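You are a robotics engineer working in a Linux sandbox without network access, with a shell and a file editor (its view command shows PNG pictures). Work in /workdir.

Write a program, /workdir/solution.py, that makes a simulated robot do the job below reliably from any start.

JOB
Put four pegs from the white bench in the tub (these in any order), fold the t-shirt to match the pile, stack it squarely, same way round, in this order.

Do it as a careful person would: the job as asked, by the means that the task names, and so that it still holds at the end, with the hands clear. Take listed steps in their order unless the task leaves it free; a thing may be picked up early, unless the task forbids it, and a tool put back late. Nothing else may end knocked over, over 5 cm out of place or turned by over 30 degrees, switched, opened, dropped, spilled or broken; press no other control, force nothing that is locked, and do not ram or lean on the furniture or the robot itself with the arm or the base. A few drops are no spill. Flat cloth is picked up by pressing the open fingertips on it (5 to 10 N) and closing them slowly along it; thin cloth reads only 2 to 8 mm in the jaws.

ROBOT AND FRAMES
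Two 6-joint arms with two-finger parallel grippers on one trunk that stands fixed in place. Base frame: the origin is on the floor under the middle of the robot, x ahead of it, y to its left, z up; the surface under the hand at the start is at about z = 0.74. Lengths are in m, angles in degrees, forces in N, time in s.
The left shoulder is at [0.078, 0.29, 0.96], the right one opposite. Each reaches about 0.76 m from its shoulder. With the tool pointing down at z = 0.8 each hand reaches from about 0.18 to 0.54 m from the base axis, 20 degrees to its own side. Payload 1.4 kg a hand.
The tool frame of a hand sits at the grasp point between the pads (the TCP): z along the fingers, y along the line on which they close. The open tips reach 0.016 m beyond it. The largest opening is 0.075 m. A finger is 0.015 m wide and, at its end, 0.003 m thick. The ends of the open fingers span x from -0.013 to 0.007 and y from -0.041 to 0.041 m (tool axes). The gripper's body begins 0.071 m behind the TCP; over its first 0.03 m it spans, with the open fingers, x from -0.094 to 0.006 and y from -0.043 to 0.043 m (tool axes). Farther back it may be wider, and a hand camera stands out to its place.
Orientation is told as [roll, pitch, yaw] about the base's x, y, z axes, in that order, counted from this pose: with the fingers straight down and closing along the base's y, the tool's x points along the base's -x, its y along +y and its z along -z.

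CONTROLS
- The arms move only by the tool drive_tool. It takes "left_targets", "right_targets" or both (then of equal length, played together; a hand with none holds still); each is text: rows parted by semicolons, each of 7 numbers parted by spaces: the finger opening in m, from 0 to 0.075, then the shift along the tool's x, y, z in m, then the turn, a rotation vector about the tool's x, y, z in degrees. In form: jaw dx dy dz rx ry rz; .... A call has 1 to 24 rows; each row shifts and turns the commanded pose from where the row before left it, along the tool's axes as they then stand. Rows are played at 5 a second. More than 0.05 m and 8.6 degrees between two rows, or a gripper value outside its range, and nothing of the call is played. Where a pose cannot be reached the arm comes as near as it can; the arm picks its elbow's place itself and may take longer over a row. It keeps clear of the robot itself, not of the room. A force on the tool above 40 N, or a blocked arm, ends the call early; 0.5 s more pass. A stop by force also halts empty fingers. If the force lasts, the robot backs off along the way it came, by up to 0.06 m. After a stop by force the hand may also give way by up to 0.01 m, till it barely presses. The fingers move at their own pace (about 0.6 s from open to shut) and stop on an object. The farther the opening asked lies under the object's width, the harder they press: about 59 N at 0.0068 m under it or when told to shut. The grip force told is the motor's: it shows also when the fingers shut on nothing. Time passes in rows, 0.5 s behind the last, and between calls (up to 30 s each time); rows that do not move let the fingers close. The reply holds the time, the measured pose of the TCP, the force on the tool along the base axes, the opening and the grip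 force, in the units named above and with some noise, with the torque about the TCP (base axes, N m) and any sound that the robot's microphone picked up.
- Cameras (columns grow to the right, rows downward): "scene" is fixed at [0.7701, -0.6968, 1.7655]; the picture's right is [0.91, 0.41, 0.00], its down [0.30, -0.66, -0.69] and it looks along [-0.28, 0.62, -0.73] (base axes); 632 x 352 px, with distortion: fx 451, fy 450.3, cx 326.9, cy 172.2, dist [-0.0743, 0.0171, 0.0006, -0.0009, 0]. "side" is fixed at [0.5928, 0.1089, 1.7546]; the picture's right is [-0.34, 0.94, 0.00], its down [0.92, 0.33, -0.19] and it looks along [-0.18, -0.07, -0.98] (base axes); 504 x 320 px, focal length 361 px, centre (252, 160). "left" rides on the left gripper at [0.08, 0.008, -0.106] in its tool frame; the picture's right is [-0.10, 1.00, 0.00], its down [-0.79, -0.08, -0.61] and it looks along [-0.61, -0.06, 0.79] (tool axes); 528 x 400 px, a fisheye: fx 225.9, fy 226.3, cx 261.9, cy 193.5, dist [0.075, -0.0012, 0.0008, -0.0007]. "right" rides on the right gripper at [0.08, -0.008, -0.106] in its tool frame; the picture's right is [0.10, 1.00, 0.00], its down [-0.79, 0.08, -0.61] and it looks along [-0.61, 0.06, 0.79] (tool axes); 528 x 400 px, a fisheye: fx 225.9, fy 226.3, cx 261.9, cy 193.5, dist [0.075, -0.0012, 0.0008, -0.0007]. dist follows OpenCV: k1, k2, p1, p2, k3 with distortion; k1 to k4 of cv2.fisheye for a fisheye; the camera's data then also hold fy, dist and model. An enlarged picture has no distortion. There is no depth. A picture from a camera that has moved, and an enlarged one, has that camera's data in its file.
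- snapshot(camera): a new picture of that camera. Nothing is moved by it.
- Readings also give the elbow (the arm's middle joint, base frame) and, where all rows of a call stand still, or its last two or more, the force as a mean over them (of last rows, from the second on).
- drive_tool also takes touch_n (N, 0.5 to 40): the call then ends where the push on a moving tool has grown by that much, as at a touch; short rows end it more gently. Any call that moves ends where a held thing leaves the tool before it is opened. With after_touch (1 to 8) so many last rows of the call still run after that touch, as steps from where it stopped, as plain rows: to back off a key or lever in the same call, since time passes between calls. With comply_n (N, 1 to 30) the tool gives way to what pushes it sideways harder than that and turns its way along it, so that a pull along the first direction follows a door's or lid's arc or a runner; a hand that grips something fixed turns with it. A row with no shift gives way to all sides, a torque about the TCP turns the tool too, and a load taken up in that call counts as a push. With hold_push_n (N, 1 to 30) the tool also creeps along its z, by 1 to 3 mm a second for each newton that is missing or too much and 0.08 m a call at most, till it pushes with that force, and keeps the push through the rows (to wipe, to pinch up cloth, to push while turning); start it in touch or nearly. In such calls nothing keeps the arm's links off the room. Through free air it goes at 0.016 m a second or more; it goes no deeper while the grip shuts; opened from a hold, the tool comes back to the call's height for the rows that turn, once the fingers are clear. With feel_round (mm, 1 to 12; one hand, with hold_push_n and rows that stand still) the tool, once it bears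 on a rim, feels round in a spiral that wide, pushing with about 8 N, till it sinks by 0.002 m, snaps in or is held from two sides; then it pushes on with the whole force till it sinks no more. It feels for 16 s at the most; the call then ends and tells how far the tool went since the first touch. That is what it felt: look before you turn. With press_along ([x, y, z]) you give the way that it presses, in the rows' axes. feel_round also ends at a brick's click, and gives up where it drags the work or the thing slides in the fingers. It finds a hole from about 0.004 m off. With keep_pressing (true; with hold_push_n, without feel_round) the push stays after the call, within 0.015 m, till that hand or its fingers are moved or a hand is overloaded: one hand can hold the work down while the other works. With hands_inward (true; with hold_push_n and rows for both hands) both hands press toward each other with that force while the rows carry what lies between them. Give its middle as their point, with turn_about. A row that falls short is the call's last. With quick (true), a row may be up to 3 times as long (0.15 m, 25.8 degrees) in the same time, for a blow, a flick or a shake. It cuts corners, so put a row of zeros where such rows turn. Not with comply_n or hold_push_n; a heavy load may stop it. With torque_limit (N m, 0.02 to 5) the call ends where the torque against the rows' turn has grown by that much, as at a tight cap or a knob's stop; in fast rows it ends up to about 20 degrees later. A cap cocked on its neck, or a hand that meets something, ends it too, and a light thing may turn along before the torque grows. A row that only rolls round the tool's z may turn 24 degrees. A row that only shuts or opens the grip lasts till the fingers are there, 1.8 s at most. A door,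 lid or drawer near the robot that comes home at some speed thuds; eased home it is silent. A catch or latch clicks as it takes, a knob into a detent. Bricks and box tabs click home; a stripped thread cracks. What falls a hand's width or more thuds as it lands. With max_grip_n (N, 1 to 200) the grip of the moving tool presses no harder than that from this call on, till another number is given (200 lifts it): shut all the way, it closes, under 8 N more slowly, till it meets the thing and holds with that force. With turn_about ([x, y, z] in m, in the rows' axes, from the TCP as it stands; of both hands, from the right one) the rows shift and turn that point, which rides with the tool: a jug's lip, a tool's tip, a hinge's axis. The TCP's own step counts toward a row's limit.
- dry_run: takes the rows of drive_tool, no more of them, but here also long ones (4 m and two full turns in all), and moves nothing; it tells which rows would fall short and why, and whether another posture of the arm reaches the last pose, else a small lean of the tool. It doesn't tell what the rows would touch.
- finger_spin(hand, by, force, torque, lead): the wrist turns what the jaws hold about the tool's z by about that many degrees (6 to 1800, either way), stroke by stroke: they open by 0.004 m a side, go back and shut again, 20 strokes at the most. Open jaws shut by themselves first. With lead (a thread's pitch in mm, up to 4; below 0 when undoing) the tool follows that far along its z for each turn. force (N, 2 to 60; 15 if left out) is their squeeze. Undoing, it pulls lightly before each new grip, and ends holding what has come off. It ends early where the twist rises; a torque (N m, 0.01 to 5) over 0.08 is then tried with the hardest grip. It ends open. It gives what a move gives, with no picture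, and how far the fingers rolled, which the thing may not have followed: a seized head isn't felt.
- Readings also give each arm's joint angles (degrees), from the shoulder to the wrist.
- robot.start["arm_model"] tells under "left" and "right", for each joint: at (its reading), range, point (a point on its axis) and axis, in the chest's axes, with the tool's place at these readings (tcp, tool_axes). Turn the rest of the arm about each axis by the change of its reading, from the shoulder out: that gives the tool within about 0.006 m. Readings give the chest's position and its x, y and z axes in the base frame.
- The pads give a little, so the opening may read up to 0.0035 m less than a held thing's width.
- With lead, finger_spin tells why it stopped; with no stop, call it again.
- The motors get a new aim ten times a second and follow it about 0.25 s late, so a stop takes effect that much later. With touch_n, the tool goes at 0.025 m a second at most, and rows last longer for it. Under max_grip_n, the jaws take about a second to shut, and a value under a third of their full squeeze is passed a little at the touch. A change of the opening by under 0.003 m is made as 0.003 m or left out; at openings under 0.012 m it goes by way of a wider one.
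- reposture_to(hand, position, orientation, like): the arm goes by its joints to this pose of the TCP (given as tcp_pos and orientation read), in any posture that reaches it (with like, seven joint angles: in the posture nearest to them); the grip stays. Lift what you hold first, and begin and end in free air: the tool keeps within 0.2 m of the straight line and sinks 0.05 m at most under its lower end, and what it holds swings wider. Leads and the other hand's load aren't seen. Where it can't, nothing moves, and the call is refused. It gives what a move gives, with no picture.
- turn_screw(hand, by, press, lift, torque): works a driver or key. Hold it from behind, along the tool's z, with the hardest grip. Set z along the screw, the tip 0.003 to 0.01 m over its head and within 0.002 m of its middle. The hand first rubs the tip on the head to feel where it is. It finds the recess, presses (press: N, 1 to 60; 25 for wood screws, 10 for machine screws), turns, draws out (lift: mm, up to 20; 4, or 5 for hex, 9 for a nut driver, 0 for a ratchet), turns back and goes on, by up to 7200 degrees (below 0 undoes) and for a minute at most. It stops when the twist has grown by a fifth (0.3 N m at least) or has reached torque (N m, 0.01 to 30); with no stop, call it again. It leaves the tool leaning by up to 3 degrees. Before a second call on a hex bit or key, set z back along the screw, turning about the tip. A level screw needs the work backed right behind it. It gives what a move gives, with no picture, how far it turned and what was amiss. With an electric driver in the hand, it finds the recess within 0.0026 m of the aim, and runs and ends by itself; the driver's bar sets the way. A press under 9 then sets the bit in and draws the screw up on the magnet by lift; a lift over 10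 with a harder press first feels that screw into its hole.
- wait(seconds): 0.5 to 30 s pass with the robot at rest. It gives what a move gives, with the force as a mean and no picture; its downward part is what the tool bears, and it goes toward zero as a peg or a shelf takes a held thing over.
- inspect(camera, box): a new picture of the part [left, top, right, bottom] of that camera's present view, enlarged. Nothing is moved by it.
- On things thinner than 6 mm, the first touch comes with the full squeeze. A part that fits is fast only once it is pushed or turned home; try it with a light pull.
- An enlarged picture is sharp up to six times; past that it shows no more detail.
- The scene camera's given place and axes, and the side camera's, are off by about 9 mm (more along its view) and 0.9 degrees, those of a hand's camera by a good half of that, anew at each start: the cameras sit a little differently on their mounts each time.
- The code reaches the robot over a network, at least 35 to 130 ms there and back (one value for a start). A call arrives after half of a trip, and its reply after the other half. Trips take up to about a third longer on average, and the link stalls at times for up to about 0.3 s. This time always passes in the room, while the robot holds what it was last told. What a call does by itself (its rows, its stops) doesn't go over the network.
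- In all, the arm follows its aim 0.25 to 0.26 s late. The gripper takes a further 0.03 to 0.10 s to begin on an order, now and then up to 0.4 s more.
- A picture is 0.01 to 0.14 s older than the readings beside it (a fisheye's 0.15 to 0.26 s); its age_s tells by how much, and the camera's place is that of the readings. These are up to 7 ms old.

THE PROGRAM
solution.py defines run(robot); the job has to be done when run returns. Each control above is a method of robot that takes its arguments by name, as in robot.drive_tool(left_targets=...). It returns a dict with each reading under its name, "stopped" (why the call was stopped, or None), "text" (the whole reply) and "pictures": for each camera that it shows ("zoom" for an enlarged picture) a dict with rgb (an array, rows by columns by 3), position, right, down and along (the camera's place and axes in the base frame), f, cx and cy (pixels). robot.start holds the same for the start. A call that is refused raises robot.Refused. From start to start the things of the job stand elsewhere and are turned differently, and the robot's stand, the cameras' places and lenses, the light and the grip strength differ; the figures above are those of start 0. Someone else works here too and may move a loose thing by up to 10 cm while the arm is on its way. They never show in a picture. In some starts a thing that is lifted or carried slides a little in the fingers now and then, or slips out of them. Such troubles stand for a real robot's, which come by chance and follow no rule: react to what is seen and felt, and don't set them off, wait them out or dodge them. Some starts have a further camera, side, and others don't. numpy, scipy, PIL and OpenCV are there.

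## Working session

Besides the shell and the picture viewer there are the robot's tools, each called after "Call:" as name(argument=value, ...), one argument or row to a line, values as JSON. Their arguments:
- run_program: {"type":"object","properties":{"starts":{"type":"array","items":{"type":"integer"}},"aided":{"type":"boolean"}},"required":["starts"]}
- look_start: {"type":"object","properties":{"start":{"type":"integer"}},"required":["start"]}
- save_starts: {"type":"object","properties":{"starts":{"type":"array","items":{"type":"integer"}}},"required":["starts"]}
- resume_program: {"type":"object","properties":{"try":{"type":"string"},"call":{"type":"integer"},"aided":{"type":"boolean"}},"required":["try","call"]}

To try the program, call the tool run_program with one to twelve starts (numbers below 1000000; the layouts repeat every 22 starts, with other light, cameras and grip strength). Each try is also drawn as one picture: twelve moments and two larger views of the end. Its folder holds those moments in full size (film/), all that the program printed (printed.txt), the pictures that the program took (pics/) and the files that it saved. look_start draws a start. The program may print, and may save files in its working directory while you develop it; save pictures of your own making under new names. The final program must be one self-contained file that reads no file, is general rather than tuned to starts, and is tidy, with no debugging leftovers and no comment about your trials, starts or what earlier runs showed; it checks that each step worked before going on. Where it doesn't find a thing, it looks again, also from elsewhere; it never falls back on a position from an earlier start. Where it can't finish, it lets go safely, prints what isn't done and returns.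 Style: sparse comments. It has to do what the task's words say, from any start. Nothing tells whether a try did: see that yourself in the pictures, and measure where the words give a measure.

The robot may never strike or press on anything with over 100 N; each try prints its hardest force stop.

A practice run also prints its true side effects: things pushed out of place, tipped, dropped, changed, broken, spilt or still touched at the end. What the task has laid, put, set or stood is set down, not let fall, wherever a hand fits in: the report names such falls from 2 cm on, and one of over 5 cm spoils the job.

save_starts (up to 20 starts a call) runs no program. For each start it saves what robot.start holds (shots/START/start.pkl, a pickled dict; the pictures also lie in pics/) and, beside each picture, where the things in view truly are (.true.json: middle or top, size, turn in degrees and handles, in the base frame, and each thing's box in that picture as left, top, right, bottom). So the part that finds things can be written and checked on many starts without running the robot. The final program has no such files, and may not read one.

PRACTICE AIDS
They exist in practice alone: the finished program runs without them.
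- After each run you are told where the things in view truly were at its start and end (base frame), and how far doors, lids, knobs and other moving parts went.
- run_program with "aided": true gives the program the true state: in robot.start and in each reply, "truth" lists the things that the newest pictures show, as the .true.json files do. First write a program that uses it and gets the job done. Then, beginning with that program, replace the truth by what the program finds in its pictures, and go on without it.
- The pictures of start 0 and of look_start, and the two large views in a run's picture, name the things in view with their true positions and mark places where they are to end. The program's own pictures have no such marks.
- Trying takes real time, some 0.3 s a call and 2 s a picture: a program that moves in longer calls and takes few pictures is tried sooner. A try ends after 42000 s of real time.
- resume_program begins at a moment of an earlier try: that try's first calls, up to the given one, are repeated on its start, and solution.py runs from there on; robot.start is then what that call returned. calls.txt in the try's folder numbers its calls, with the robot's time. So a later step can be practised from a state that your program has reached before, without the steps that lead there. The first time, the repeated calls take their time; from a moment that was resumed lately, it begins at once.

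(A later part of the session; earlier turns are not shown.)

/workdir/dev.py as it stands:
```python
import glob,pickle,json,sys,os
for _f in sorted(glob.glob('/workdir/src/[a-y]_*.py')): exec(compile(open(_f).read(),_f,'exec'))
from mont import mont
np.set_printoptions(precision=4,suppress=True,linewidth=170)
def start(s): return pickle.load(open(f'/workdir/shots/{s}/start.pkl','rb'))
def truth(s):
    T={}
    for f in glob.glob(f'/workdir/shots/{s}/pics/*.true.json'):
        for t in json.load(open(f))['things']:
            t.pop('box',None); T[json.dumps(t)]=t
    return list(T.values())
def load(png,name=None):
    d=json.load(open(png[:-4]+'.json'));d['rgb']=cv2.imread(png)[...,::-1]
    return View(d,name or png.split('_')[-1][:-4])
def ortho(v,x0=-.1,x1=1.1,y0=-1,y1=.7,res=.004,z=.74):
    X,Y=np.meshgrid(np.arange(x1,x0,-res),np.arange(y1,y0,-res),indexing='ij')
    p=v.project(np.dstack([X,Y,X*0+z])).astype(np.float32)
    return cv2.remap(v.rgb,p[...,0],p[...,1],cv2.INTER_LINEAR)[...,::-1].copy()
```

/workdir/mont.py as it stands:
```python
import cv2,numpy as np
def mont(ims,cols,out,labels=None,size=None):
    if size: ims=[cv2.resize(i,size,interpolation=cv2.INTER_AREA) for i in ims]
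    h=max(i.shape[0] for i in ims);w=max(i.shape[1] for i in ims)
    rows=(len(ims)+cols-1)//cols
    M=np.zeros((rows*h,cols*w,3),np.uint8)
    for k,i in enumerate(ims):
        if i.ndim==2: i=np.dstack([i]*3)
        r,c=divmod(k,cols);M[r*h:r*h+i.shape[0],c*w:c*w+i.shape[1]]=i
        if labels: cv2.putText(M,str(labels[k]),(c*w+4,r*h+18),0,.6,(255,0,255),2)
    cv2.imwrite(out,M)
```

View /workdir/v/fa.png

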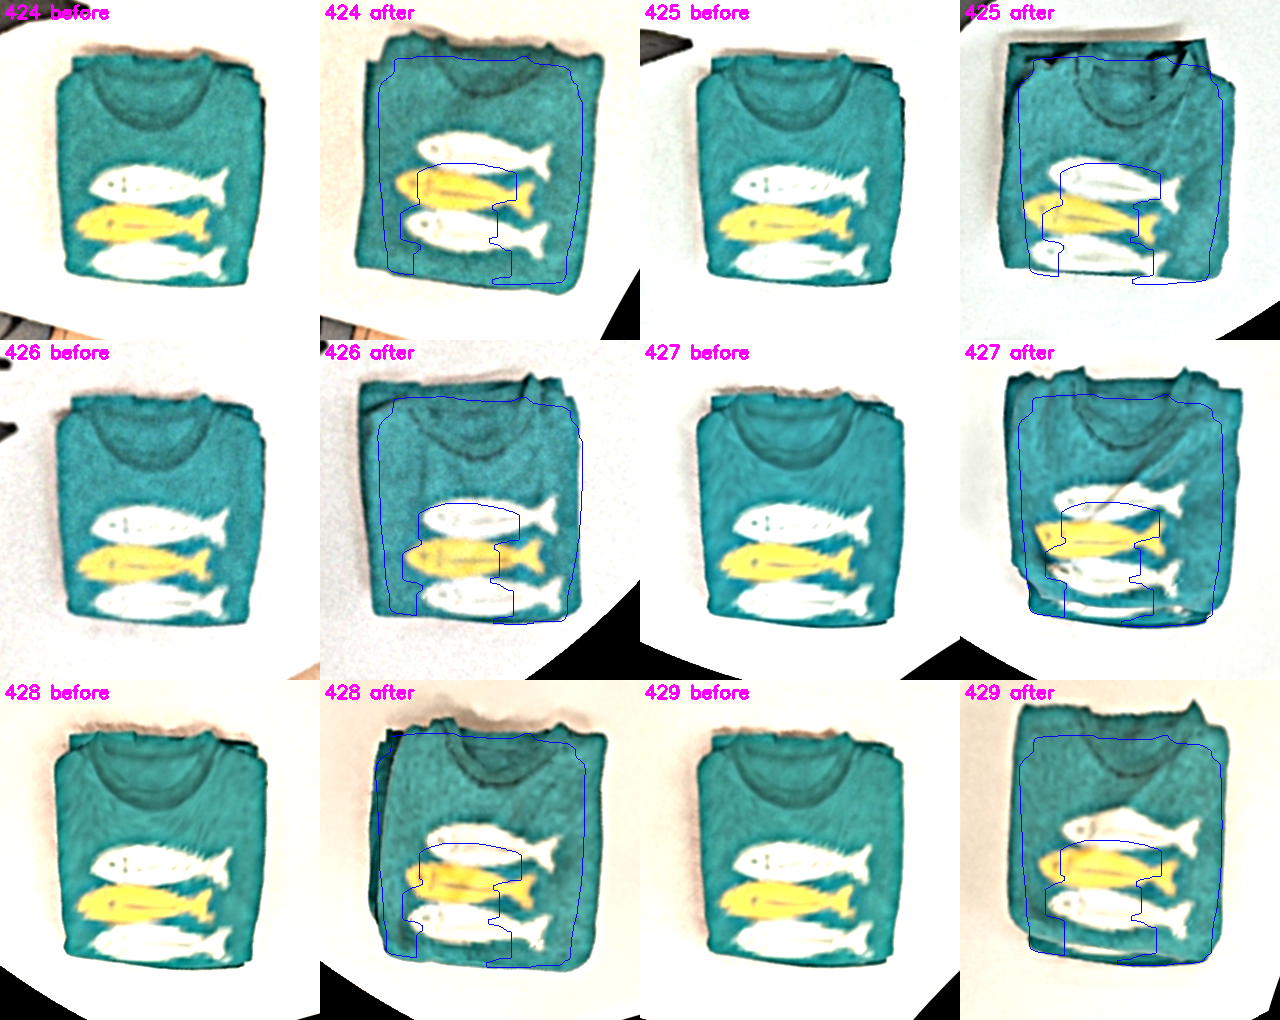

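View /workdir/v/fb.png

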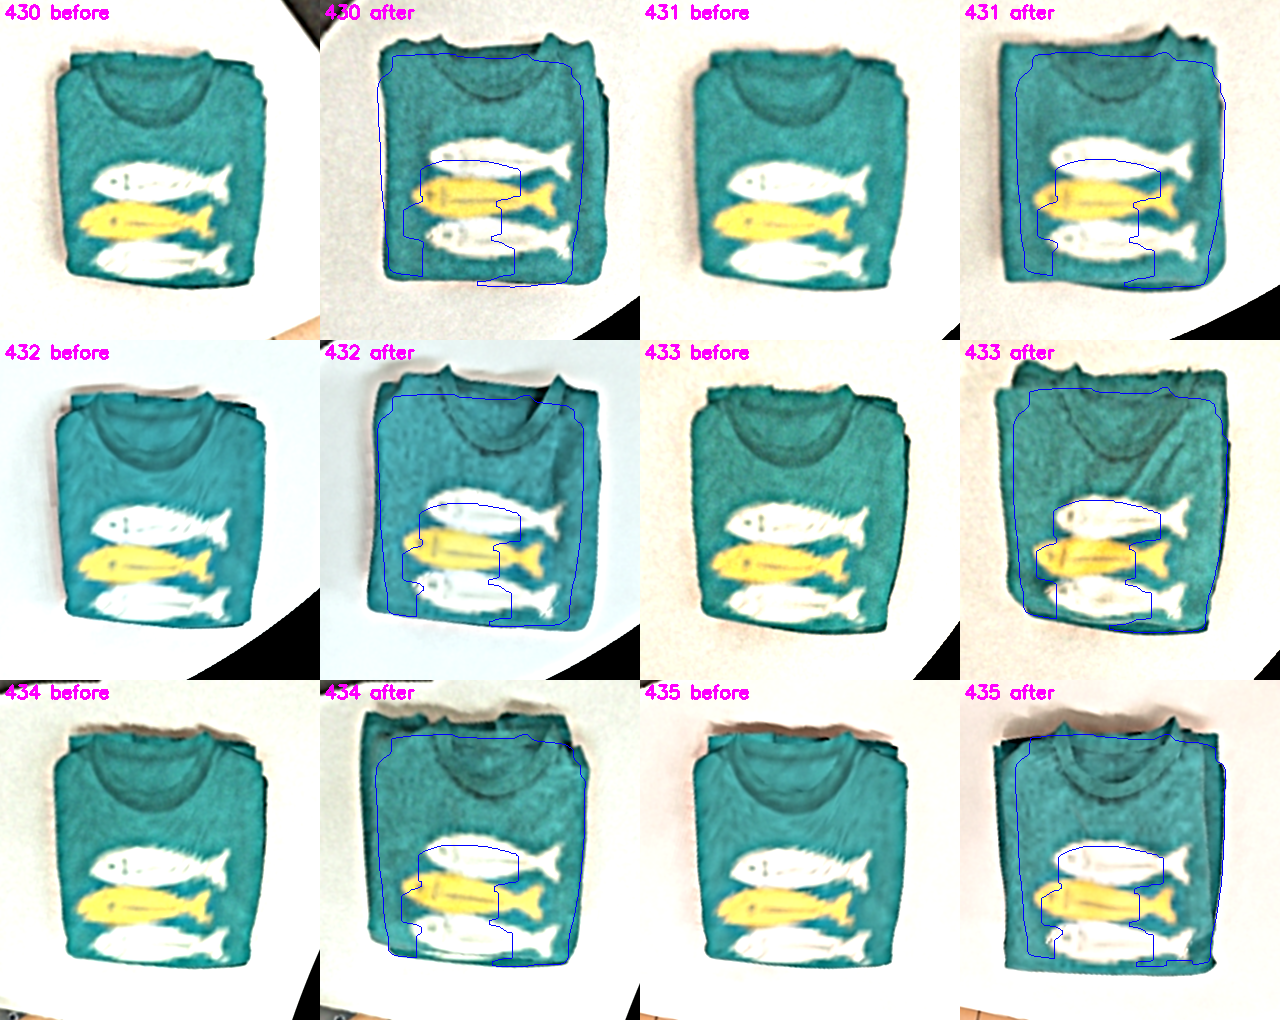

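View /workdir/v/tb.png

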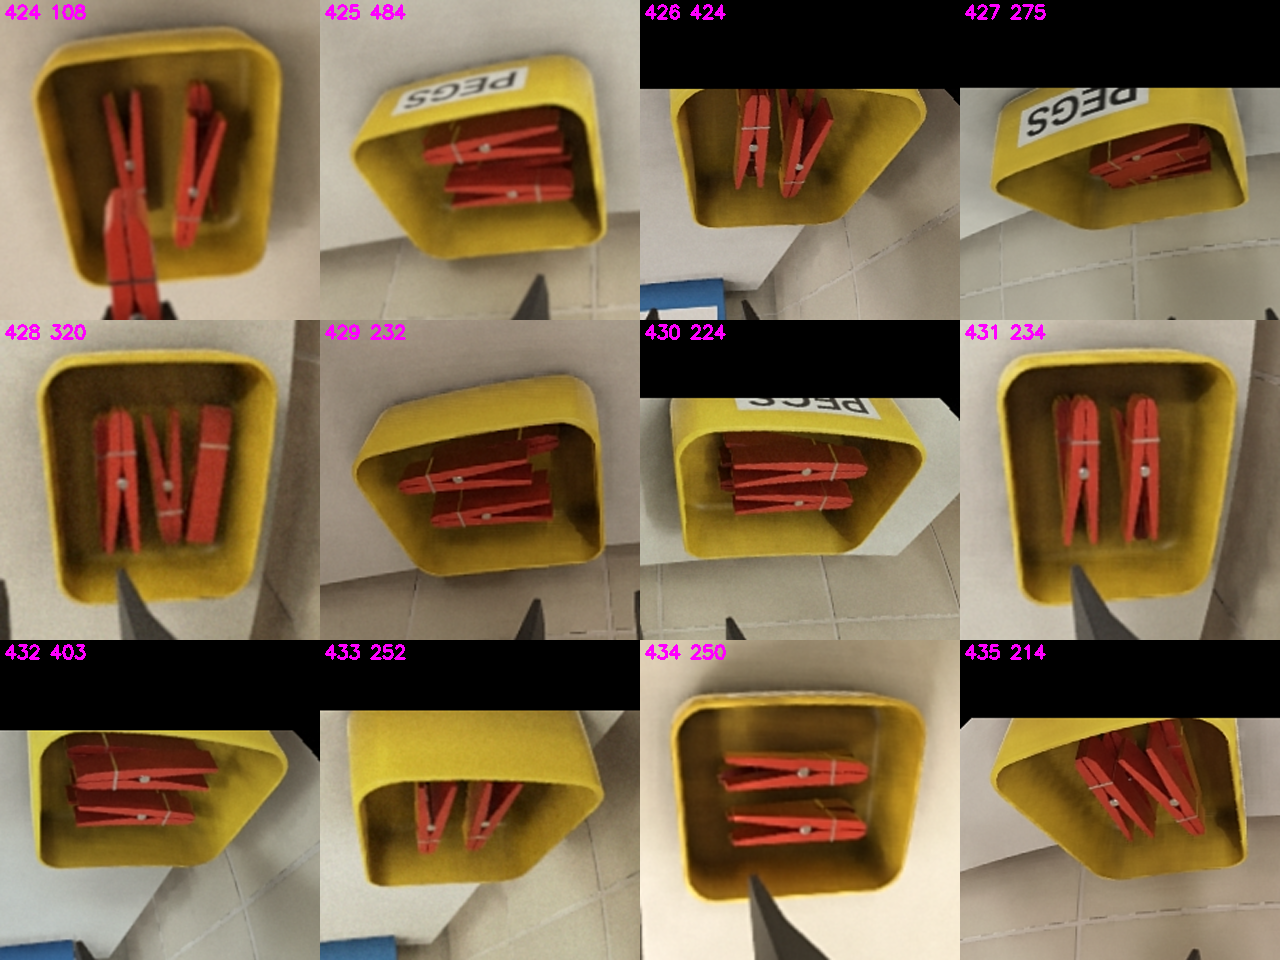

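View /workdir/runs/044_start427/film.png

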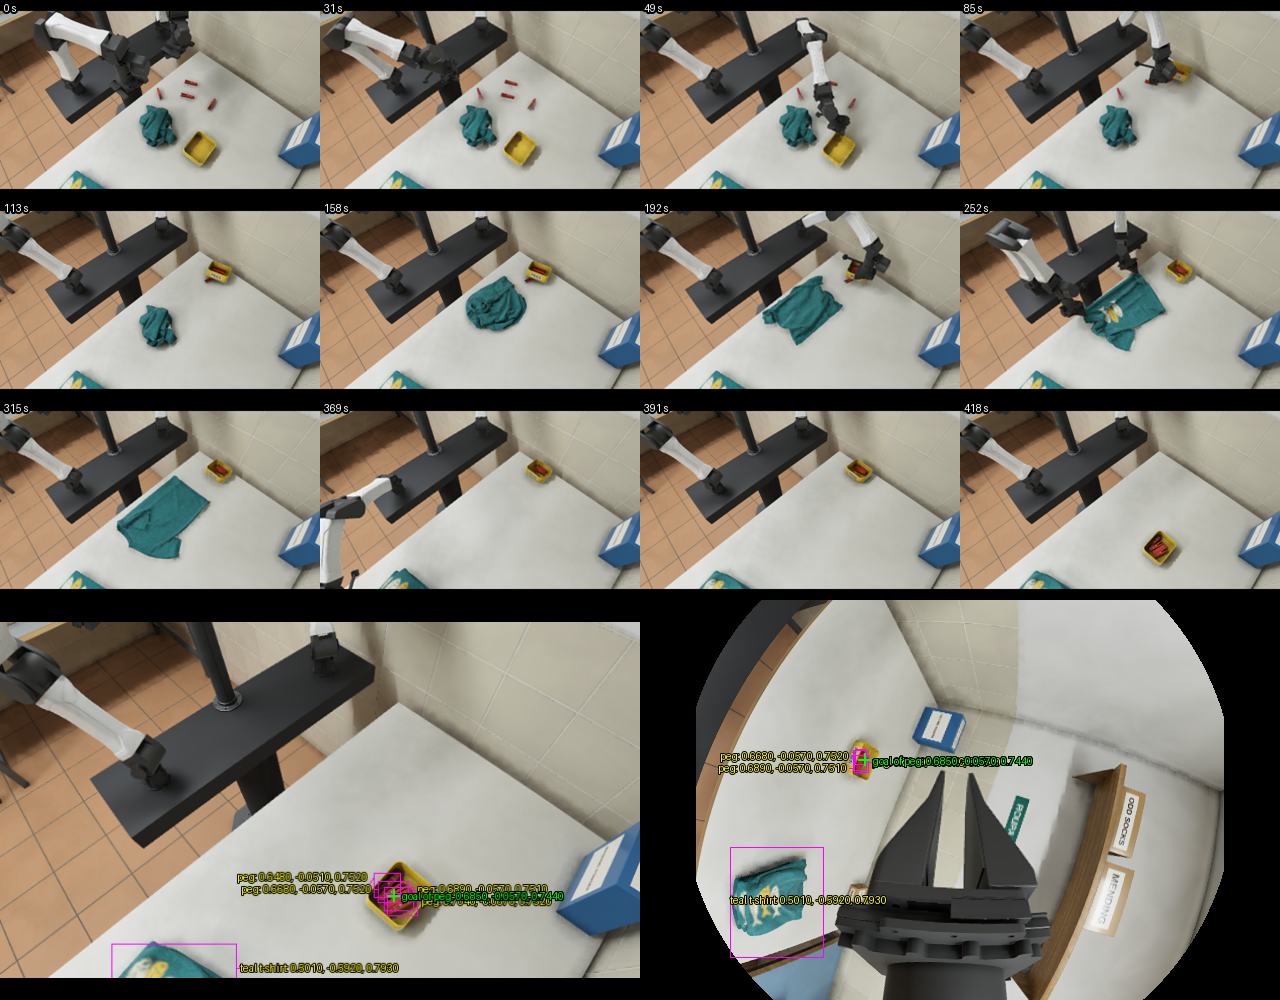

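```bash
cd /workdir; cat src/f_pegs.py; head -c 9000 runs/044_start427/calls.txt | cut -c1-200
```

```text
# ---------------------------------------------------------------- pegs and tub

TUB_SIDING = np.array([0.48, 0.38])
TUB_HANDOVER = np.array([0.55, 0.02])


def cheapest(plans):
    return min(filter(None, plans), key=lambda plan: plan.cost, default=None)


def priced(plan, extra, limit=np.inf):
    return plan._replace(cost=plan.cost + extra) if plan and plan.cost < limit else None


class Pegs:
    """Puts pegs in the tub, and shifts the tub when it is too far off or in the way."""

    def __init__(self, bench):
        self.bench, self.body = bench, bench.body
        self.stored = self.turns = 0
        self.tub_home = self.tub_yaw = None
        self.across = 90
        self.doubted = False

    def mind_heap(self):
        if self.bench.shirt is not None:
            box, size = box_of(self.bench.grid.xy[self.bench.shirt])
            self.body.room.boxes["shirt"] = box, np.maximum(size / 2 - 0.035, 0.01), BENCH, BENCH + 0.065

    def transfer(self, hand, peg, spot=None):
        """The best plan for picking a peg up and setting it down level, in the tub or else on a spot of the bench."""
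        out, plans = self.body.arm[hand].bearing, []
        if spot is None:
            (place, height), grips, limit = self.next_berth(), [0], 4
        else:
            place, height = Frame(spot, peg.yaw + out(spot) - out(peg.origin)), BENCH + 0.006
            grips, limit = [0, -0.015, 0.015, -0.027, 0.027], 25
        for grip, flip in itertools.product(grips, (0, 180)):
            here, there = peg.world([grip, 0]), Frame(place.origin, place.yaw + flip).world([grip, 0])
            twist = wrap(place.yaw + flip - peg.yaw - out(there) + out(here))
            yaw = peg.yaw + out(there) - out(here) + twist
            away = np.array([max(TRUNK_HALF[0] + 0.085 - here[0], 0), 0])
            path = [Station(at(here + away, BENCH + 0.1), peg.yaw),
                    Station(at(here + away / 8, BENCH + 0.03), peg.yaw, LOOSE, STIFF),
                    Station(at(here, BENCH + 0.004), peg.yaw, (0.14, 0.02, 0.17), RIGID),
                    Station(at(there, BENCH + 0.14), yaw, LOOSE, (0, 0.2, 0.2)),
                    Station(at(there, BENCH + 0.07), yaw, LOOSE, RIGID), Station(at(there, height), yaw, SUPPLE, RIGID)]
            if abs(twist) < 125:
                plans.append(priced(self.body.plan({hand: path}, 0.045), 200 * abs(grip), limit))
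        return cheapest(plans)

    def next_berth(self):
        """The pegs lie along the tub, two on its floor and the further ones on these."""
        tub, height = self.bench.tub, BENCH + (0.027 if self.stored > 1 else 0.014)
        self.across += wrap(tub.yaw + 90 - self.across, 180)
        return Frame(tub.origin + 0.015 * (-1) ** self.stored * way(self.across), tub.yaw), height

    def relay(self):
        """A spot for a peg that cannot go into the tub at one go."""
        return self.bench.free_spot((0.45, 0.12), 0.085, self.bench.pegs)

    def store_one(self):
        bench, arms = self.bench, self.body.arm
        self.mind_heap()
        if norm(bench.tub.origin - arms["left"].base) > 0.545:
            return self.set_tub_aside()
        self.turns += 1
        peg = bench.pegs[self.turns % len(bench.pegs)]
        hands = sorted(HANDS, key=lambda h: abs(norm(peg.origin - arms[h].base) - 0.35))
        for spot, hand in itertools.product((None, self.relay()), hands):
            if self.transfer(hand, peg, spot):
                return self.move_peg(hand, peg, spot)
        return self.hook(peg)

    def sight_peg(self, hand, peg):
        """The peg as the hand above it sees it; a sighting off its known place has to be confirmed."""
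        bench, last = self.bench, peg
        for _ in range(3):
            seen = [mark.frame for mark in bench.eyes.look(hand).marks(["peg"])]
            seen = [f for f in seen if norm(f.origin - peg.origin) < 0.12 and norm(f.origin - bench.tub.origin) > 0.06
                    and all(norm(f.origin - other.origin) > 0.02 for other in bench.pegs if other is not peg)]
            log("peg", hand, peg.origin, [f.origin - peg.origin for f in seen])  #DEV
            before, last = last, min(seen, key=lambda f: norm(f.origin - peg.origin), default=peg)
            if norm(last.origin - before.origin) < 0.008:
                break
            self.body.call("wait", seconds=0.5)
        return last

    def move_peg(self, hand, peg, spot):
        body, plan = self.body, self.transfer(hand, peg, spot)
        Move(body).begin(plan, 0.045).pause(4).play(max_grip_n=200)
        peg = self.sight_peg(hand, peg)
        spot = spot if self.transfer(hand, peg, spot) else self.relay()
        plan = self.transfer(hand, peg, spot)
        if not plan:
            return self.hook(peg)
        Move(body).begin(plan).take(plan, 1, speed=0.17).take(plan, 2, speed=0.05).pause(2).grip([hand], 0, 4).play()
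        log("gripped", plan.cost, body.tip(hand), body.width(hand), body.force(hand))  #DEV
        if not 0.008 < body.width(hand) < 0.03:
            raise Failure("the fingers missed the peg")
        Move(body).take(plan, 0).begin(plan, station=3).pause(3).play()
        if spot is None and self.bench.tub_has_moved(hand):
            self.bench.survey()
            if not (self.bench.tub and (plan := self.transfer(hand, peg))):
                raise Failure("the tub has moved out of reach")
            Move(body).begin(plan, station=3).pause(2).play()
        lowered = Move(body).take(plan, 4, speed=0.15).take(plan, 5, speed=0.06).attempt()
        log("lowered", body.tip(hand), body.tip(hand) - tip_of(plan.poses[hand][5]), body.width(hand), body.force(hand))  #DEV
        if not lowered or body.width(hand) < 0.006 or body.pose(hand)[0][2] > plan.poses[hand][5][0][2] + 0.013:
            Move(body).take(plan, 4, speed=0.12).take(plan, 3).play()
            raise Failure("the peg did not get down to its place")
        Move(body).grip([hand], body.width(hand) + 0.012).pause(2).take(plan, 4, speed=0.12).take(plan, 3).play()
        self.stored += spot is None

    def hooking(self, hand, peg):
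        """Plans for setting the shut fingertips behind a peg, or on its far edge, and drawing it away."""
        if peg.origin[0] > TRUNK_HALF[0] + 0.1:
            out, firm, spins, slant, jaw = self.body.arm[hand].bearing(peg.origin), SUPPLE, (-25, 0, 25), (0, 0), 0.004
            spots = (0.004, 0.028), (0.014, 0.024), (0.024, 0.022), (0.03, 0.016)
        else:
            # Beside the trunk the gripper's full width counts, though the fingers are shut.
            out, firm, spins, slant, jaw = 180, LOOSE, (0, 60, 120), (-40, 0), 0.07
            spots = (0, 0.014), (0.012, 0.008), (0.022, 0.003)
        along, across = peg.axes * np.where(peg.axes @ way(out) < 0, -1, 1)[:, None]
        pull = -unit(across + 1.5 * way(out))
        for (back, behind), spin in itertools.product(spots, spins):
            spot = peg.origin - back * along + behind * across
            tips = at(spot + np.outer([0.04, 0, 0, 0.085, 0.075], pull),
                      BENCH + np.array([0.07, 0.028, 0.001, 0.001, 0.08]))
            path = [Station(tip, out + spin, firm, STIFF, slant) for tip in tips]
            yield priced(self.body.plan({hand: path}, jaw), 1000 * back, 45)

    def hook(self, peg):
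        """Draws away a peg that is too far off or too near the trunk to grip."""
        plan = cheapest(plan for hand in HANDS for plan in self.hooking(hand, peg))
        if not plan:
            raise Failure("a peg is out of reach")
        log("hook", peg.origin, plan.cost, [(h, tip_of(p[2]), p[2][1][:, 2]) for h, p in plan.poses.items()])  #DEV
        Move(self.body).begin(plan, 0.004).take(plan, 1, speed=0.12).take(plan, 2, speed=0.04).pause(1) \
            .take(plan, 3, speed=0.05).pause(1).take(plan, 4).play()

    def tub_in_the_way(self):
        return self.bench.tub.world(corners_of(TUB_HALF - 0.008))[:, 1].min() < 0.315

    def inward(self, tub):
        """The way from the tub to the left shoulder, or to the right one where only that arm reaches it."""
        left, right = (self.body.arm[hand].base - tub.origin for hand in HANDS)
        return unit(left if norm(left) < max(norm(right), 0.76) else right)

    def set_tub_aside(self):
        self.mind_heap()
        self.body.room.boxes.pop("tub", None)
        spot = self.bench.free_spot(TUB_SIDING, 0.12 if self.bench.pegs else 0.085, self.bench.pegs, (1, 3))
        halfway, middle = (self.bench.free_spot(wish, 0.12, self.bench.pegs) for wish in ((0.5, 0.2), TUB_HANDOVER))
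        yaws = [yaw for yaw in range(0, 360, 90) if abs(wrap(yaw - (self.tub_home or self.bench.tub).yaw)) < 92]
        self.move_tub([Frame(spot, yaw) for yaw in yaws if yaw % 180 == 0],
                      [Frame(spot, yaw) for yaw in yaws if yaw % 180],
                      [Frame(halfway, yaw) for yaw in yaws],
                      [Frame(middle, self.bench.tub.yaw + spin) for spin in (0, 25)])

    def tub_is_home(self):
        tub, home = self.bench.tub, self.tub_home
        return not home or tub and norm(tub.origin - home.origin) < 0.036 and abs(wrap(tub.yaw - home.yaw, 90)) < 20

    def return_tub(self):
        home, shirt = self.tub_home, self.bench.shirt
        if shirt is not None and shirt[self.bench.grid.within(home, TUB_HALF)].any():
            raise Failure("the shirt lies on the tub's place")
        inward, turned = self.inward(home), wrap(self.tub_yaw - home.yaw)
        nearly = [[Frame(home.origin + short * inward, home.yaw + spin) for spin in (0, -10, 10)]
                  for short in (0.014, 0.027)]
        part_way = [[Frame(spot, home.yaw + spin)]
                    for spot in (home.origin + 0.15 * inward, TUB_HANDOVER) for spin in (0, turned / 2)]
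        self.move_tub([home], *nearly, *part_way)

    def tub_routes(self, tub, goals, grips):
        """Plans, each with its goal, for carrying the tub by one of its walls."""
        lift = 0.03 if self.bench.pegs else 0.013
        for hand, goal, side, along in itertools.product(HANDS, goals, range(4), grips):
            wall = Frame((0, 0), 90 * side).world([TUB_HALF[side % 2] - 0.003, along])
            spin, yaw = wrap(goal.yaw - tub.yaw), tub.yaw + 90 * side + 90
            path = []
            for share, up in ((0, 0.09), (0, 0.036), (0, 0), (0, lift), (0.5, lift), (1, lift), (1, -0.002), (1, 0.08)):
                frame = Frame(tub.origin + share * (goal.origin - tub.origin), tub.yaw + share * spin)
                path.append(Station(at(frame.world(wall), TUB_RIM - 0.021 + up), yaw + share * spin,
                                    LOOSE if up else (0.4, 0.04, 0.6), RIGID if 1 < len(path) < 7 else STIFF))
            plan = abs(spin) < 100 and priced(self.body.plan({hand: path}, 0.04), 150 * abs(along) + abs(spin) / 30, 40)
            if plan:
                yield plan, hand, goal

    def move_tub(self, *choices):
        """Carries the tub to a goal of the first choice that an arm can serve."""
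        body, tub = self.body, self.bench.tub
        if self.tub_home:
            tub = Frame(tub.origin, self.tub_yaw + wrap(tub.yaw - self.tub_yaw, 90))
        body.room.boxes.pop("tub", None)
        # At the end of the arm's reach, the open fingers still straddle a wall if they stop a little short of it.
        short = Frame(tub.origin + 0.013 * self.inward(tub), tub.yaw)
        options = itertools.product((tub, short), choices, ((0, -0.022, 0.022), (-0.034, 0.034)))
        routes = next(filter(None, (list(self.tub_routes(*option)) for option in options)), None)
        body.room.boxes["tub"] = tub, TUB_HALF, BENCH, TUB_RIM
        if not routes:
            raise Failure("the tub cannot be reached")
        plan, hand, goal = min(routes, key=lambda route: route[0].cost)
        log("tub plan", hand, plan.cost, goal.origin, goal.yaw, plan.poses[hand][2][1][:, 2])  #DEV
        Move(body).begin(plan, 0.04).pause(2).play()
        self.doubted = not self.doubted and self.bench.tub_has_moved(hand)
        if self.doubted:
            raise Failure("the tub has moved")
        move = Move(body).take(plan, 1, speed=0.15).take(plan, 2, speed=0.05).pause(1)
        move.grip([hand], 0, 4).pause(2).play(max_grip_n=30)
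        log("tub gripped", body.tip(hand), body.width(hand), body.force(hand))  #DEV
        if body.width(hand) < 0.001:
            raise Failure("the fingers missed the tub's wall")
        self.tub_home, self.tub_yaw = self.tub_home or tub, tub.yaw + wrap(goal.yaw - tub.yaw) / 2
        move = Move(body).take(plan, 3, speed=0.06).take(plan, 4, 5, speed=0.13).pause(1)
        move.take(plan, 6, speed=0.04).pause(1).play()
        self.tub_yaw = goal.yaw
        Move(body).grip([hand], 0.025).pause(2).take(plan, 7, speed=0.12).play(max_grip_n=200)
1 2.1 s drive_tool
2 2.2 s snapshot
3 2.4 s snapshot
4 2.5 s snapshot
5 2.6 s snapshot
6 5.7 s drive_tool
7 5.8 s snapshot
8 8.2 s drive_tool
9 8.3 s snapshot
10 11.1 s drive_tool
11 11.2 s snapshot
12 13.8 s drive_tool
13 13.9 s snapshot
14 16.7 s drive_tool
15 16.8 s snapshot
16 19.4 s drive_tool
17 19.6 s snapshot
18 23.2 s drive_tool
19 23.3 s snapshot
20 25.7 s drive_tool
21 25.8 s snapshot
22 28.3 s drive_tool
23 28.4 s snapshot
24 31.2 s drive_tool
25 31.3 s snapshot
26 33.7 s drive_tool
27 33.9 s snapshot
28 36.3 s drive_tool
29 36.4 s snapshot
30 39.4 s drive_tool
31 39.5 s snapshot
32 39.6 s snapshot
33 39.8 s snapshot
34 39.9 s snapshot
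35 41.4 s snapshot
36 41.5 s snapshot
37 41.7 s snapshot
38 41.8 s snapshot
39 44.8 s drive_tool
40 44.9 s snapshot
41 49.1 s drive_tool
42 52.3 s drive_tool
43 55.5 s drive_tool
44 57.7 s drive_tool
45 59.9 s drive_tool
46 60.0 s snapshot
47 60.1 s snapshot
48 60.3 s snapshot
49 60.4 s snapshot
50 63.6 s drive_tool
51 63.7 s snapshot
52 67.9 s drive_tool
53 70.5 s drive_tool
54 70.7 s snapshot
55 72.9 s drive_tool
56 75.1 s drive_tool
57 77.3 s drive_tool
58 77.4 s snapshot
59 77.5 s snapshot
60 77.6 s snapshot
61 77.8 s snapshot
62 80.8 s drive_tool
63 80.9 s snapshot
64 84.9 s drive_tool
65 87.3 s drive_tool
66 87.4 s snapshot
67 89.6 s drive_tool
68 92.0 s drive_tool
69 94.2 s drive_tool
70 94.3 s snapshot
71 94.5 s snapshot
72 94.6 s snapshot
73 94.7 s snapshot
74 97.8 s drive_tool
75 97.8 s snapshot
76 102.5 s drive_tool
77 105.1 s drive_tool
78 105.2 s snapshot
79 107.2 s drive_tool
80 109.5 s drive_tool
81 111.7 s drive_tool
82 111.8 s snapshot
83 111.9 s snapshot
84 112.0 s snapshot
85 112.2 s snapshot
86 112.5 s snapshot
87 112.6 s snapshot
88 112.8 s snapshot
89 112.9 s snapshot
90 115.5 s drive_tool
91 115.6 s snapshot
92 117.6 s drive_tool
93 117.7 s snapshot
94 119.8 s drive_tool
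95 119.9 s snapshot
96 121.7 s drive_tool
97 121.8 s snapshot
98 124.4 s drive_tool
99 124.5 s snapshot
100 126.5 s drive_tool
101 126.7 s snapshot
102 128.9 s drive_tool
103 129.0 s snapshot
104 130.8 s drive_tool
105 130.9 s snapshot
106 137.5 s drive_tool
107 140.1 s drive_tool
108 141.2 s drive_tool
109 142.2 s drive_tool
110 143.0 s drive_tool
111 147.6 s drive_tool
112 152.1 s drive_tool
113 152.2 s snapshot
114 152.4 s snapshot
115 152.5 s snapshot
116 152.6 s snapshot
117 155.4 s drive_tool
118 155.5 s snapshot
119 157.7 s drive_tool
120 157.8 s snapshot
121 157.9 s snapshot
122 158.1 s snapshot
123 158.2 s snapshot
124 163.4 s drive_tool
125 165.7 s drive_tool
126 166.7 s drive_tool
127 167.5 s drive_tool
128 171.3 s drive_tool
129 173.0 s drive_tool
130 175.2 s drive_tool
131 177.5 s drive_tool
132 178.4 s reposture_to
133 179.3 s reposture_to
134 179.4 s snapshot
135 179.5 s snapshot
136 179.7 s snapshot
137 179.8 s snapshot
138 182.6 s drive_tool
139 191.7 s drive_tool
140 193.9 s drive_tool
141 196.1 s drive_tool
142 198.3 s drive_tool
143 198.4 s snapshot
144 198.5 s snapshot
145 198.7 s snapshot
146 198.8 s snapshot
147 202.7 s drive_tool
148 202.8 s snapshot
149 205.9 s drive_tool
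150 208.9 s drive_tool
151 209.0 s snapshot
152 211.0 s drive_tool
153 213.2 s drive_tool
154 215.5 s drive_tool
155 215.6 s snapshot
156 215.7 s snapshot
157 215.8 s snapshot
158 215.9 s snapshot
159 221.5 s drive_tool
160 223.7 s drive_tool
161 224.5 s drive_tool
162 225.3 s drive_tool
163 229.4 s drive_tool
164 238.2 s drive_tool
165 238.3 s snapshot
166 238.4 s snapshot
167 238.6 s snapshot
168 238.7 s snapshot
169 244.1 s drive_tool
170 247.1 s drive_tool
171 248.3 s drive_tool
172 252.4 s drive_tool
173 256.6 s drive_tool
174 256.7 s snapshot
175 256.8 s snapshot
176 256.9 s snapshot
177 257.1 s snapshot
178 261.7 s drive_tool
179 264.1 s drive_tool
180 268.0 s drive_tool
181 272.2 s drive_tool
182 272.3 s snapshot
183 272.4 s snapshot
184 272.6 s snapshot
185 272.7 s snapshot
186 277.9 s drive_tool
187 280.2 s drive_tool
188 284.1 s drive_tool
189 293.0 s drive_tool
190 293.1 s snapshot
191 293.2 s snapshot
192 293.4 s snapshot
193 293.5 s snapshot
194 298.6 s drive_tool
195 300.9 s drive_tool
196 301.9 s drive_tool
197 305.8 s drive_tool
198 314.6 s drive_tool
199 314.8 s snapshot
200 314.9 s snapshot
201 315.0 s snapshot
202 315.1 s snapshot
203 320.5 s drive_tool
204 326.1 s drive_tool
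205 326.2 s snapshot
206 326.3 s snapshot
207 326.4 s snapshot
208 326.6 s snapshot
209 332.8 s drive_tool
210 346.0 s drive_tool
211 349.4 s drive_tool
212 349.5 s snapshot
213 349.6 s snapshot
214 349.7 s snapshot
215 349.9 s snapshot
216 353.9 s drive_tool
217 354.0 s snapshot
218 357.7 s drive_tool
219 357.8 s snapshot
220 363.0 s drive_tool
221 366.2 s drive_tool
222 369.2 s drive_tool
223 373.4 s drive_tool
224 373.6 s snapshot
225 373.7 s snapshot
226 373.8 s snapshot
227 373.9 s snapshot
228 377.9 s drive_tool
229 378.0 s snapshot
230 381.3 s drive_tool
231 384.8 s drive_tool
232 386.9 s drive_tool
233 391.1 s drive_tool
234 391.2 s snapshot
235 391.3 s snapshot
236 391.5 s snapshot
237 391.6 s snapshot
238 395.5 s drive_tool
239 395.6 s snapshot
240 398.3 s drive_tool
241 398.4 s snapshot
242 398.5 s snapshot
243 398.7 s snapshot
244 398.8 s snapshot
245 401.4 s drive_tool
246 401.5 s snapshot
247 406.2 s drive_tool
248 409.6 s drive_tool
249 412.8 s drive_tool
250 415.0 s drive_tool
251 417.6 s drive_tool
252 417.7 s snapshot
253 417.9 s snapshot
254 418.0 s snapshot
255 418.1 s snapshot
```

```bash
cd /workdir; export OPENBLAS_NUM_THREADS=1; ls -l --time-style=full-iso runs/044_start425/film.png runs/044_start427/film.png runs/044_start435/film.png | cut -c25-; ls runs/044_start427/pics | grep scene.png | tr '\n' ' '; cat src/e_bench.py
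```

```text
 1193563 1970-01-01 00:00:00.000000000 +0000 runs/044_start425/film.png
 1347509 1970-01-01 00:00:00.000000000 +0000 runs/044_start427/film.png
 1279688 1970-01-01 00:00:00.000000000 +0000 runs/044_start435/film.png
000_scene.png 003_scene.png 038_scene.png 042_scene.png 055_scene.png 069_scene.png 083_scene.png 097_scene.png 101_scene.png 132_scene.png 139_scene.png 155_scene.png 165_scene.png 178_scene.png 189_scene.png 199_scene.png 208_scene.png 217_scene.png 227_scene.png 233_scene.png 241_scene.png 254_scene.png 264_scene.png 271_scene.png 282_scene.png # ---------------------------------------------------------------- what lies on the bench

PEG_HALF = np.array([0.039, 0.009])
TUB_HALF = np.array([0.065, 0.055])
TUB_RIM = BENCH + 0.05
PILE_HALF = np.array([0.118, 0.105])
PILE_TOP = BENCH + 0.041
PRINT_PLACE = -0.04


def distance_to(points, frame, half):
    return norm(np.maximum(abs(frame.local(points)) - half, 0))


def beyond(points, frame, half):
    """How far points lie beyond the sides of a rectangle; below zero inside it."""
    return (abs(frame.local(points)) - half).max(-1)


class Bench:
    """Where the pegs, the tub, the pile and the shirt were seen last."""

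    def __init__(self, body):
        self.body = body
        self.eyes = Eyes(body)
        self.grid = Grid((0.08, -0.86), (0.9, 0.68), 0.003)
        self.edge = Frame((0.16, 0), 0)
        self.sights, self.pegs = [], []
        self.tub = self.pile = self.shirt = None
        self.pile_fit, self.pile_covered = 0.0, False

    def survey(self):
        """Parks the arms and looks at the whole bench with every camera."""
        self.body.park()
        self.sights = self.eyes.overview()
        self.find_things()

    def get_bearings(self):
        """The first survey, with a round of closer looks that calibrates the cameras and the arms."""
        self.survey()
        marks = at([thing.origin for thing in self.find_pegs() + [self.tub] if thing] or [(0.5, 0)], BENCH)
        closer = []
        for hand in HANDS:
            for joints in self.eyes.viewpoints(hand, marks, 6):
                Move(self.body).swing({hand: joints, OTHER[hand]: PARK}).pause(4).play()
                closer.append(self.eyes.look(hand))
        self.survey()
        self.eyes.calibrate(self.sights + closer)
        log("bias", [self.body.arm[h].bias for h in HANDS])  #DEV
        self.find_edge()
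        self.pile = None
        self.find_things()
        if self.pile_fit < 0.75 or not self.tub or self.shirt is None:
            self.pile = None
            self.search()

    def look_closer(self, hand, xy):
        """A picture by one hand from above a place, or from as near to it as the arm gets."""
        arm = self.body.arm[hand]
        xy = arm.base + unit(xy - arm.base) * np.clip(0.6 * norm(xy - arm.base) + 0.11, 0.28, 0.55)
        plan = self.body.plan({hand: [Station(at(xy, BENCH + 0.27), arm.bearing(xy), SUPPLE)]})
        if not plan:
            raise Failure("the hand cannot get there to look")
        Move(self.body).begin(plan, 0.02).pause(3).play()
        return self.eyes.look(hand)

    def look_down(self, hand, point):
        """A picture by one hand from as straight above a point as the arm allows."""
        Move(self.body).swing({hand: self.eyes.lookout(hand, point), OTHER[hand]: PARK}, {hand: 0.015}).pause(7).play()
        return self.eyes.look(hand)

    def search(self):
        """Looks over the bench from other places too."""
        self.body.park()
        self.sights = self.eyes.overview()
        for hand in HANDS:
            for x, y in ((0.3, 0.05), (0.6, 0.1), (0.55, 0.36), (0.32, 0.36)):
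                with contextlib.suppress(Failure):
                    self.sights.append(self.look_closer(hand, np.array([x, y if hand == "left" else -1.5 * y])))
        self.find_things()

    def near(self, y):
        """The x at which the bench begins."""
        return (self.edge.axes[0] @ self.edge.origin - self.edge.axes[0, 1] * np.asarray(y)) / self.edge.axes[0, 0]

    def find_edge(self):
        floor, white = (footprint(self.sights, colour, self.grid, [BENCH]) > 0.5 for colour in ("floor", "white"))
        points = self.grid.xy[1:-4][floor[:-5] & ~floor[1:-4] & morph(white, cv2.MORPH_OPEN, 5)[5:]]
        points = points[(points[:, 1] > -0.65) & (points[:, 1] < 0.4) & (points[:, 0] < 0.6)]
        best = 50
        for yaw in np.arange(-60, 60.1, 1):
            depth = np.sort(points @ way(yaw))
            support = np.searchsorted(depth, depth + 0.01) - np.arange(len(depth))
            if len(depth) and support.max() > best:
                best, self.edge = support.max(), Frame(way(yaw) * (depth[support.argmax()] + 0.007), yaw)
        log("edge", self.edge.origin, self.edge.yaw, best)  #DEV

    def find_things(self):
        grid, room = self.grid, self.body.room
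        if not self.pile_covered:
            self.find_pile()
        self.shirt = self.find_shirt(self.sights)
        nearby = self.tub and self.find_tub(Grid(self.tub.origin - 0.12, self.tub.origin + 0.12, 0.003))
        self.tub = nearby or self.find_tub(grid)
        for name in ("tub", "pile", "shirt"):
            room.boxes.pop(name, None)
        if self.tub:
            room.boxes["tub"] = self.tub, TUB_HALF, BENCH, TUB_RIM
            room.wall = max(room.wall, self.tub.origin[1] + 0.075)
        if self.pile:
            room.boxes["pile"] = self.pile, PILE_HALF, BENCH, PILE_TOP + 0.02 * self.pile_covered
        log("seen", [(n, f.origin, round(f.yaw)) for n, f in [("tub", self.tub), ("pile", self.pile)] if f], self.pile_fit)  #DEV

    def find_shirt(self, sights):
        cloth = morph(footprint(sights, "garment", self.grid, [BENCH + 0.009]) > 0.55, cv2.MORPH_OPEN, 1)
        loose = cloth & ~self.grid.within(self.pile, PILE_HALF + 0.025) if self.pile else cloth
        for blob in self.grid.blobs(loose, 0.008):
            hull = filled(blob, convex=True)
            printed = hull & (footprint(sights, "print", self.grid, [BENCH + 0.012]) > 0.5)
            if self.tub:
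                printed &= ~self.grid.within(self.tub, TUB_HALF + 0.03)
            return filled(blob | hull & morph(morph(printed, cv2.MORPH_OPEN, 1), cv2.MORPH_DILATE, 19))
        return None

    def find_pegs(self):
        grid = self.grid
        red = morph(footprint(self.sights, "peg", grid, [BENCH + 0.009]) > 0.4, cv2.MORPH_CLOSE, 1)
        red &= self.edge.local(grid.xy)[..., 0] > -0.03
        if self.tub:
            red &= ~grid.within(self.tub, TUB_HALF - 0.004)
        self.pegs = [self.peg_in(blob) for blob in grid.blobs(red, 0.0005)]
        self.body.room.wall = max([self.body.room.wall] + [peg.origin[1] + 0.075 for peg in self.pegs])
        log("pegs", [(f.origin, round(f.yaw)) for f in self.pegs])  #DEV
        return self.pegs

    def peg_in(self, blob):
        box, (length, width) = box_of(self.grid.xy[blob])
        if length < 0.1 and width < 0.033:
            return box
        return matches(self.grid.outline(blob), outline_of(corners_of(PEG_HALF)), 3)[0].frame

    def find_tub(self, grid):
        yellow = footprint(self.sights, "tub", grid, [TUB_RIM - 0.025, TUB_RIM]) > 0.55
        for blob in grid.blobs(morph(yellow & (self.edge.local(grid.xy)[..., 0] > -0.03), cv2.MORPH_CLOSE, 3), 0.005):
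            box, size = box_of(grid.xy[blob])
            if abs(size - 2 * TUB_HALF).max() < 0.025 and blob.sum() == blob[1:-1, 1:-1].sum():
                return box
        return None

    def fit_pile(self, guess):
        """Moves the pattern of a folded shirt (cloth, print, bare bench around) to where the pictures suit it best."""
        grid = Grid(guess.origin - 0.25, guess.origin + 0.25, 0.005)
        cloth = 2 * footprint(self.sights, "cloth", grid, [PILE_TOP - 0.012], 0.5) - 1
        points = Grid((-0.15, -0.135), (0.151, 0.136), 0.015).xy.reshape(-1, 2)
        printed = beyond(points, Frame((PRINT_PLACE, 0), 0), (0.058, 0.07)) < 0
        pattern = np.where(printed, -0.5, np.clip(-beyond(points, Frame((0, 0), 0), PILE_HALF) / 0.008, -1, 1))
        nudges, frame = np.array(list(itertools.product((0, -1, 1), repeat=3))), guess
        for size in (0.02, 0.014, 0.01, 0.007, 0.004, 0.002):
            frames = [Frame(frame.origin + size * nudge[:2], frame.yaw + 400 * size * nudge[2]) for nudge in nudges]
            blurred = cv2.GaussianBlur(cloth, (0, 0), 1 + 100 * size)
            frame = frames[np.argmax(grid.sample(blurred, [f.world(points) for f in frames]) @ pattern)]
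        return grid.sample(cloth, frame.world(points)) @ pattern / abs(pattern).sum(), frame

    def find_pile(self):
        """Follows the pile from where it was, or finds it by its print; its frame points to the collar."""
        fits = [self.fit_pile(self.pile)] if self.pile else []
        if all(fit < 0.7 for fit, _ in fits):
            prints = []
            for mark in (mark for sight in self.sights for mark in sight.marks(["print"])):
                if all(norm(mark.frame.origin - other.origin) > 0.05 for other in prints):
                    prints.append(mark.frame)
            guesses = [Frame(f.origin - PRINT_PLACE * way(f.yaw + side), f.yaw + side)
                       for f in prints for side in (90, -90)]
            fits += [self.fit_pile(guess) for guess in guesses if not self.pile
                     or abs(wrap(guess.yaw - self.pile.yaw)) < 60 and norm(guess.origin - self.pile.origin) < 0.16]
        self.pile_fit, frame = max(fits, key=lambda fit: fit[0], default=(0, None))
        if self.pile_fit > 0.5:
            self.pile = frame

    def is_free(self, points):
        """Whether fingertips can come down on the bench at all of these places."""
        gaps = [distance_to(points, thing, half) - 0.03
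                for thing, half in ((self.tub, TUB_HALF), (self.pile, PILE_HALF)) if thing]
        return np.min([self.edge.local(points)[:, 0], *gaps]) > 0

    def free_spot(self, wish, radius, pegs, weights=(1, 1)):
        """The clear place within the left arm's easy reach that is nearest to the wish."""
        spots = Grid((0.3, -0.05), (0.56, 0.381), 0.01).xy.reshape(-1, 2)
        gaps = [self.edge.local(spots)[:, 0]] + [distance_to(spots, peg, PEG_HALF) for peg in pegs]
        if self.shirt is not None:
            gaps.append(cKDTree(self.grid.xy[self.shirt][::7]).query(spots)[0])
        if "tub" in self.body.room.boxes:
            gaps.append(distance_to(spots, self.tub, TUB_HALF))
        return spots[np.argmin(norm((spots - wish) * weights) + 50 * np.maximum(radius - np.min(gaps, 0), 0))]

    def tub_has_moved(self, hand):
        """Whether the hand's camera shows bare bench where the tub was seen."""
        grid = Grid(self.tub.origin - 0.1, self.tub.origin + 0.1, 0.004)
        white, clear, tub = self.eyes.look(hand).map(("white", "clear", "tub"), grid, TUB_RIM - 0.015)
        log("tub moved?", (white * clear * (1 - tub))[grid.within(self.tub, TUB_HALF - 0.008)].mean())  #DEV
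        return (white * clear * (1 - tub))[grid.within(self.tub, TUB_HALF - 0.008)].mean() > 0.12
```

```bash
cd /workdir; export OPENBLAS_NUM_THREADS=1; python3 - <<'E'
exec(open('/workdir/dev.py').read())
ims=[];L=[]
for n in '042 055 069 083 097 101 132 139 155 165 178 189 199 208 217 282'.split():
    im=cv2.imread('runs/044_start427/pics/%s_scene.png'%n)
    ims.append(im[60:330,230:550]);L.append(n)
mont(ims,4,'/workdir/v/a.png',L)
E
```

```text
(no output)
```

View /workdir/v/a.png

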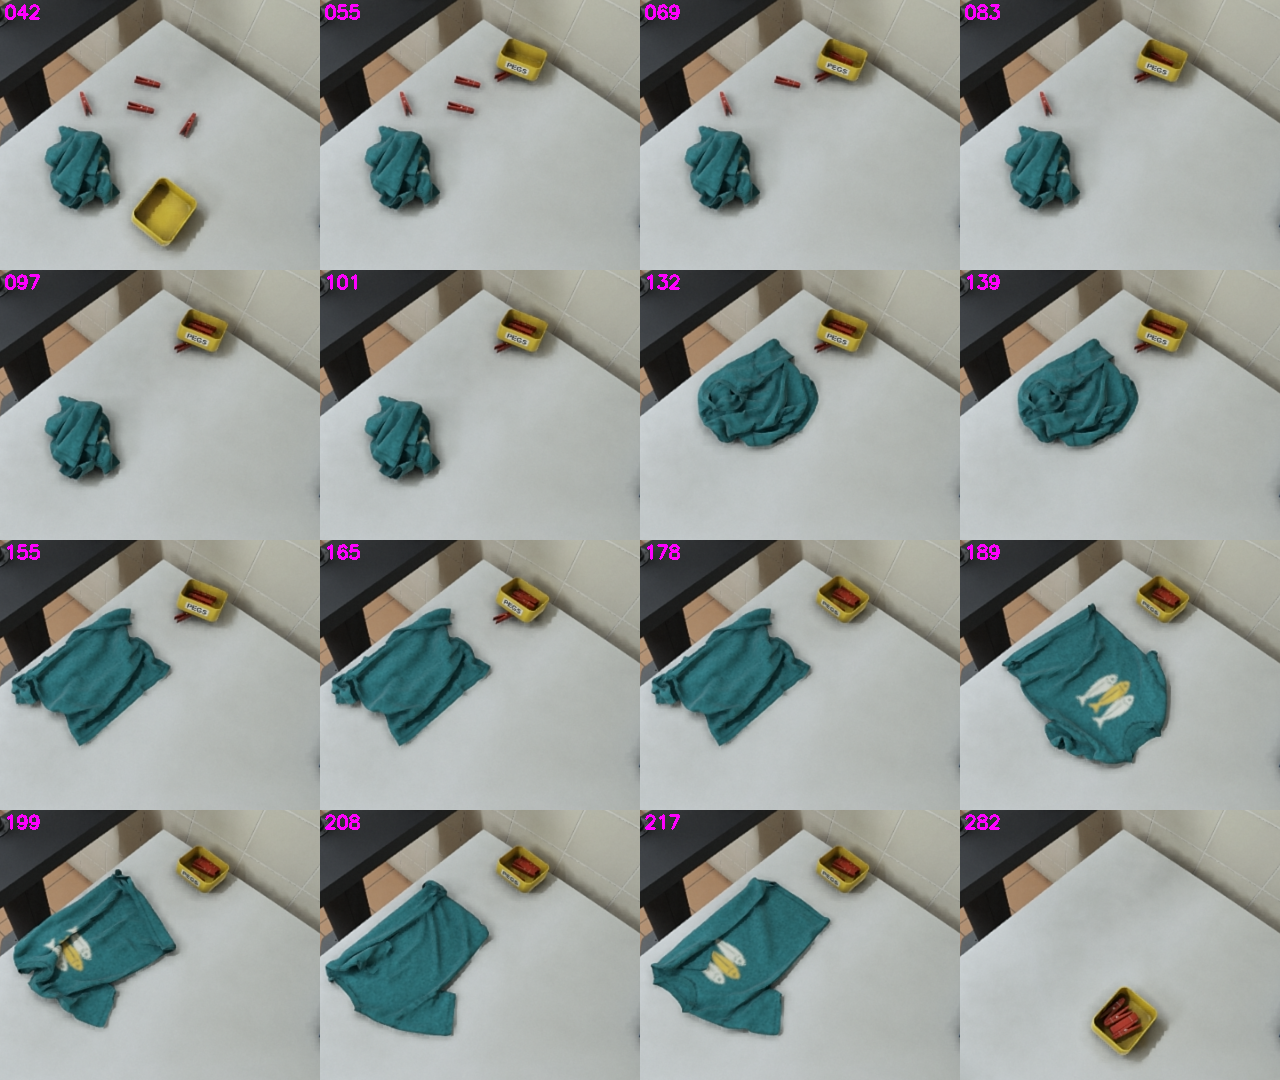

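```bash
cd /workdir; export OPENBLAS_NUM_THREADS=1; python3 - <<'E'
exec(open('/workdir/dev.py').read())
for name,ss in (('a',(425,426)),('b',(428,432))):
    ims=[];L=[]
    for s in ss:
        F=sorted(glob.glob('runs/044_start%d/pics/*_scene.png'%s))[2:]
        print(s,len(F))
        for f in F:
            ims.append(cv2.resize(cv2.imread(f)[40:352,60:560],None,fx=.32,fy=.32,interpolation=cv2.INTER_AREA));L.append('%d %s'%(s,f[-13:-10]))
    mont(ims,9,'/workdir/v/%s.png'%name,L)
E
for s in $(seq 424 435); do echo $s $(grep -c reposture runs/044_start$s/calls.txt) $(cat runs/044_start$s/printed.txt); done
```

```text
425 44
426 38
428 28
432 36
424 0 The job is done.
425 0 The job is done.
426 0 The job is done.
427 2 Not done: only 3 pegs are known to be in the tub. Last trouble: a movement was stopped (out of reach).
428 2 The job is done.
429 0 The job is done.
430 0 The job is done.
431 0 The job is done.
432 0 The job is done.
433 0 The job is done.
434 0 The job is done.
435 0 The job is done.
```

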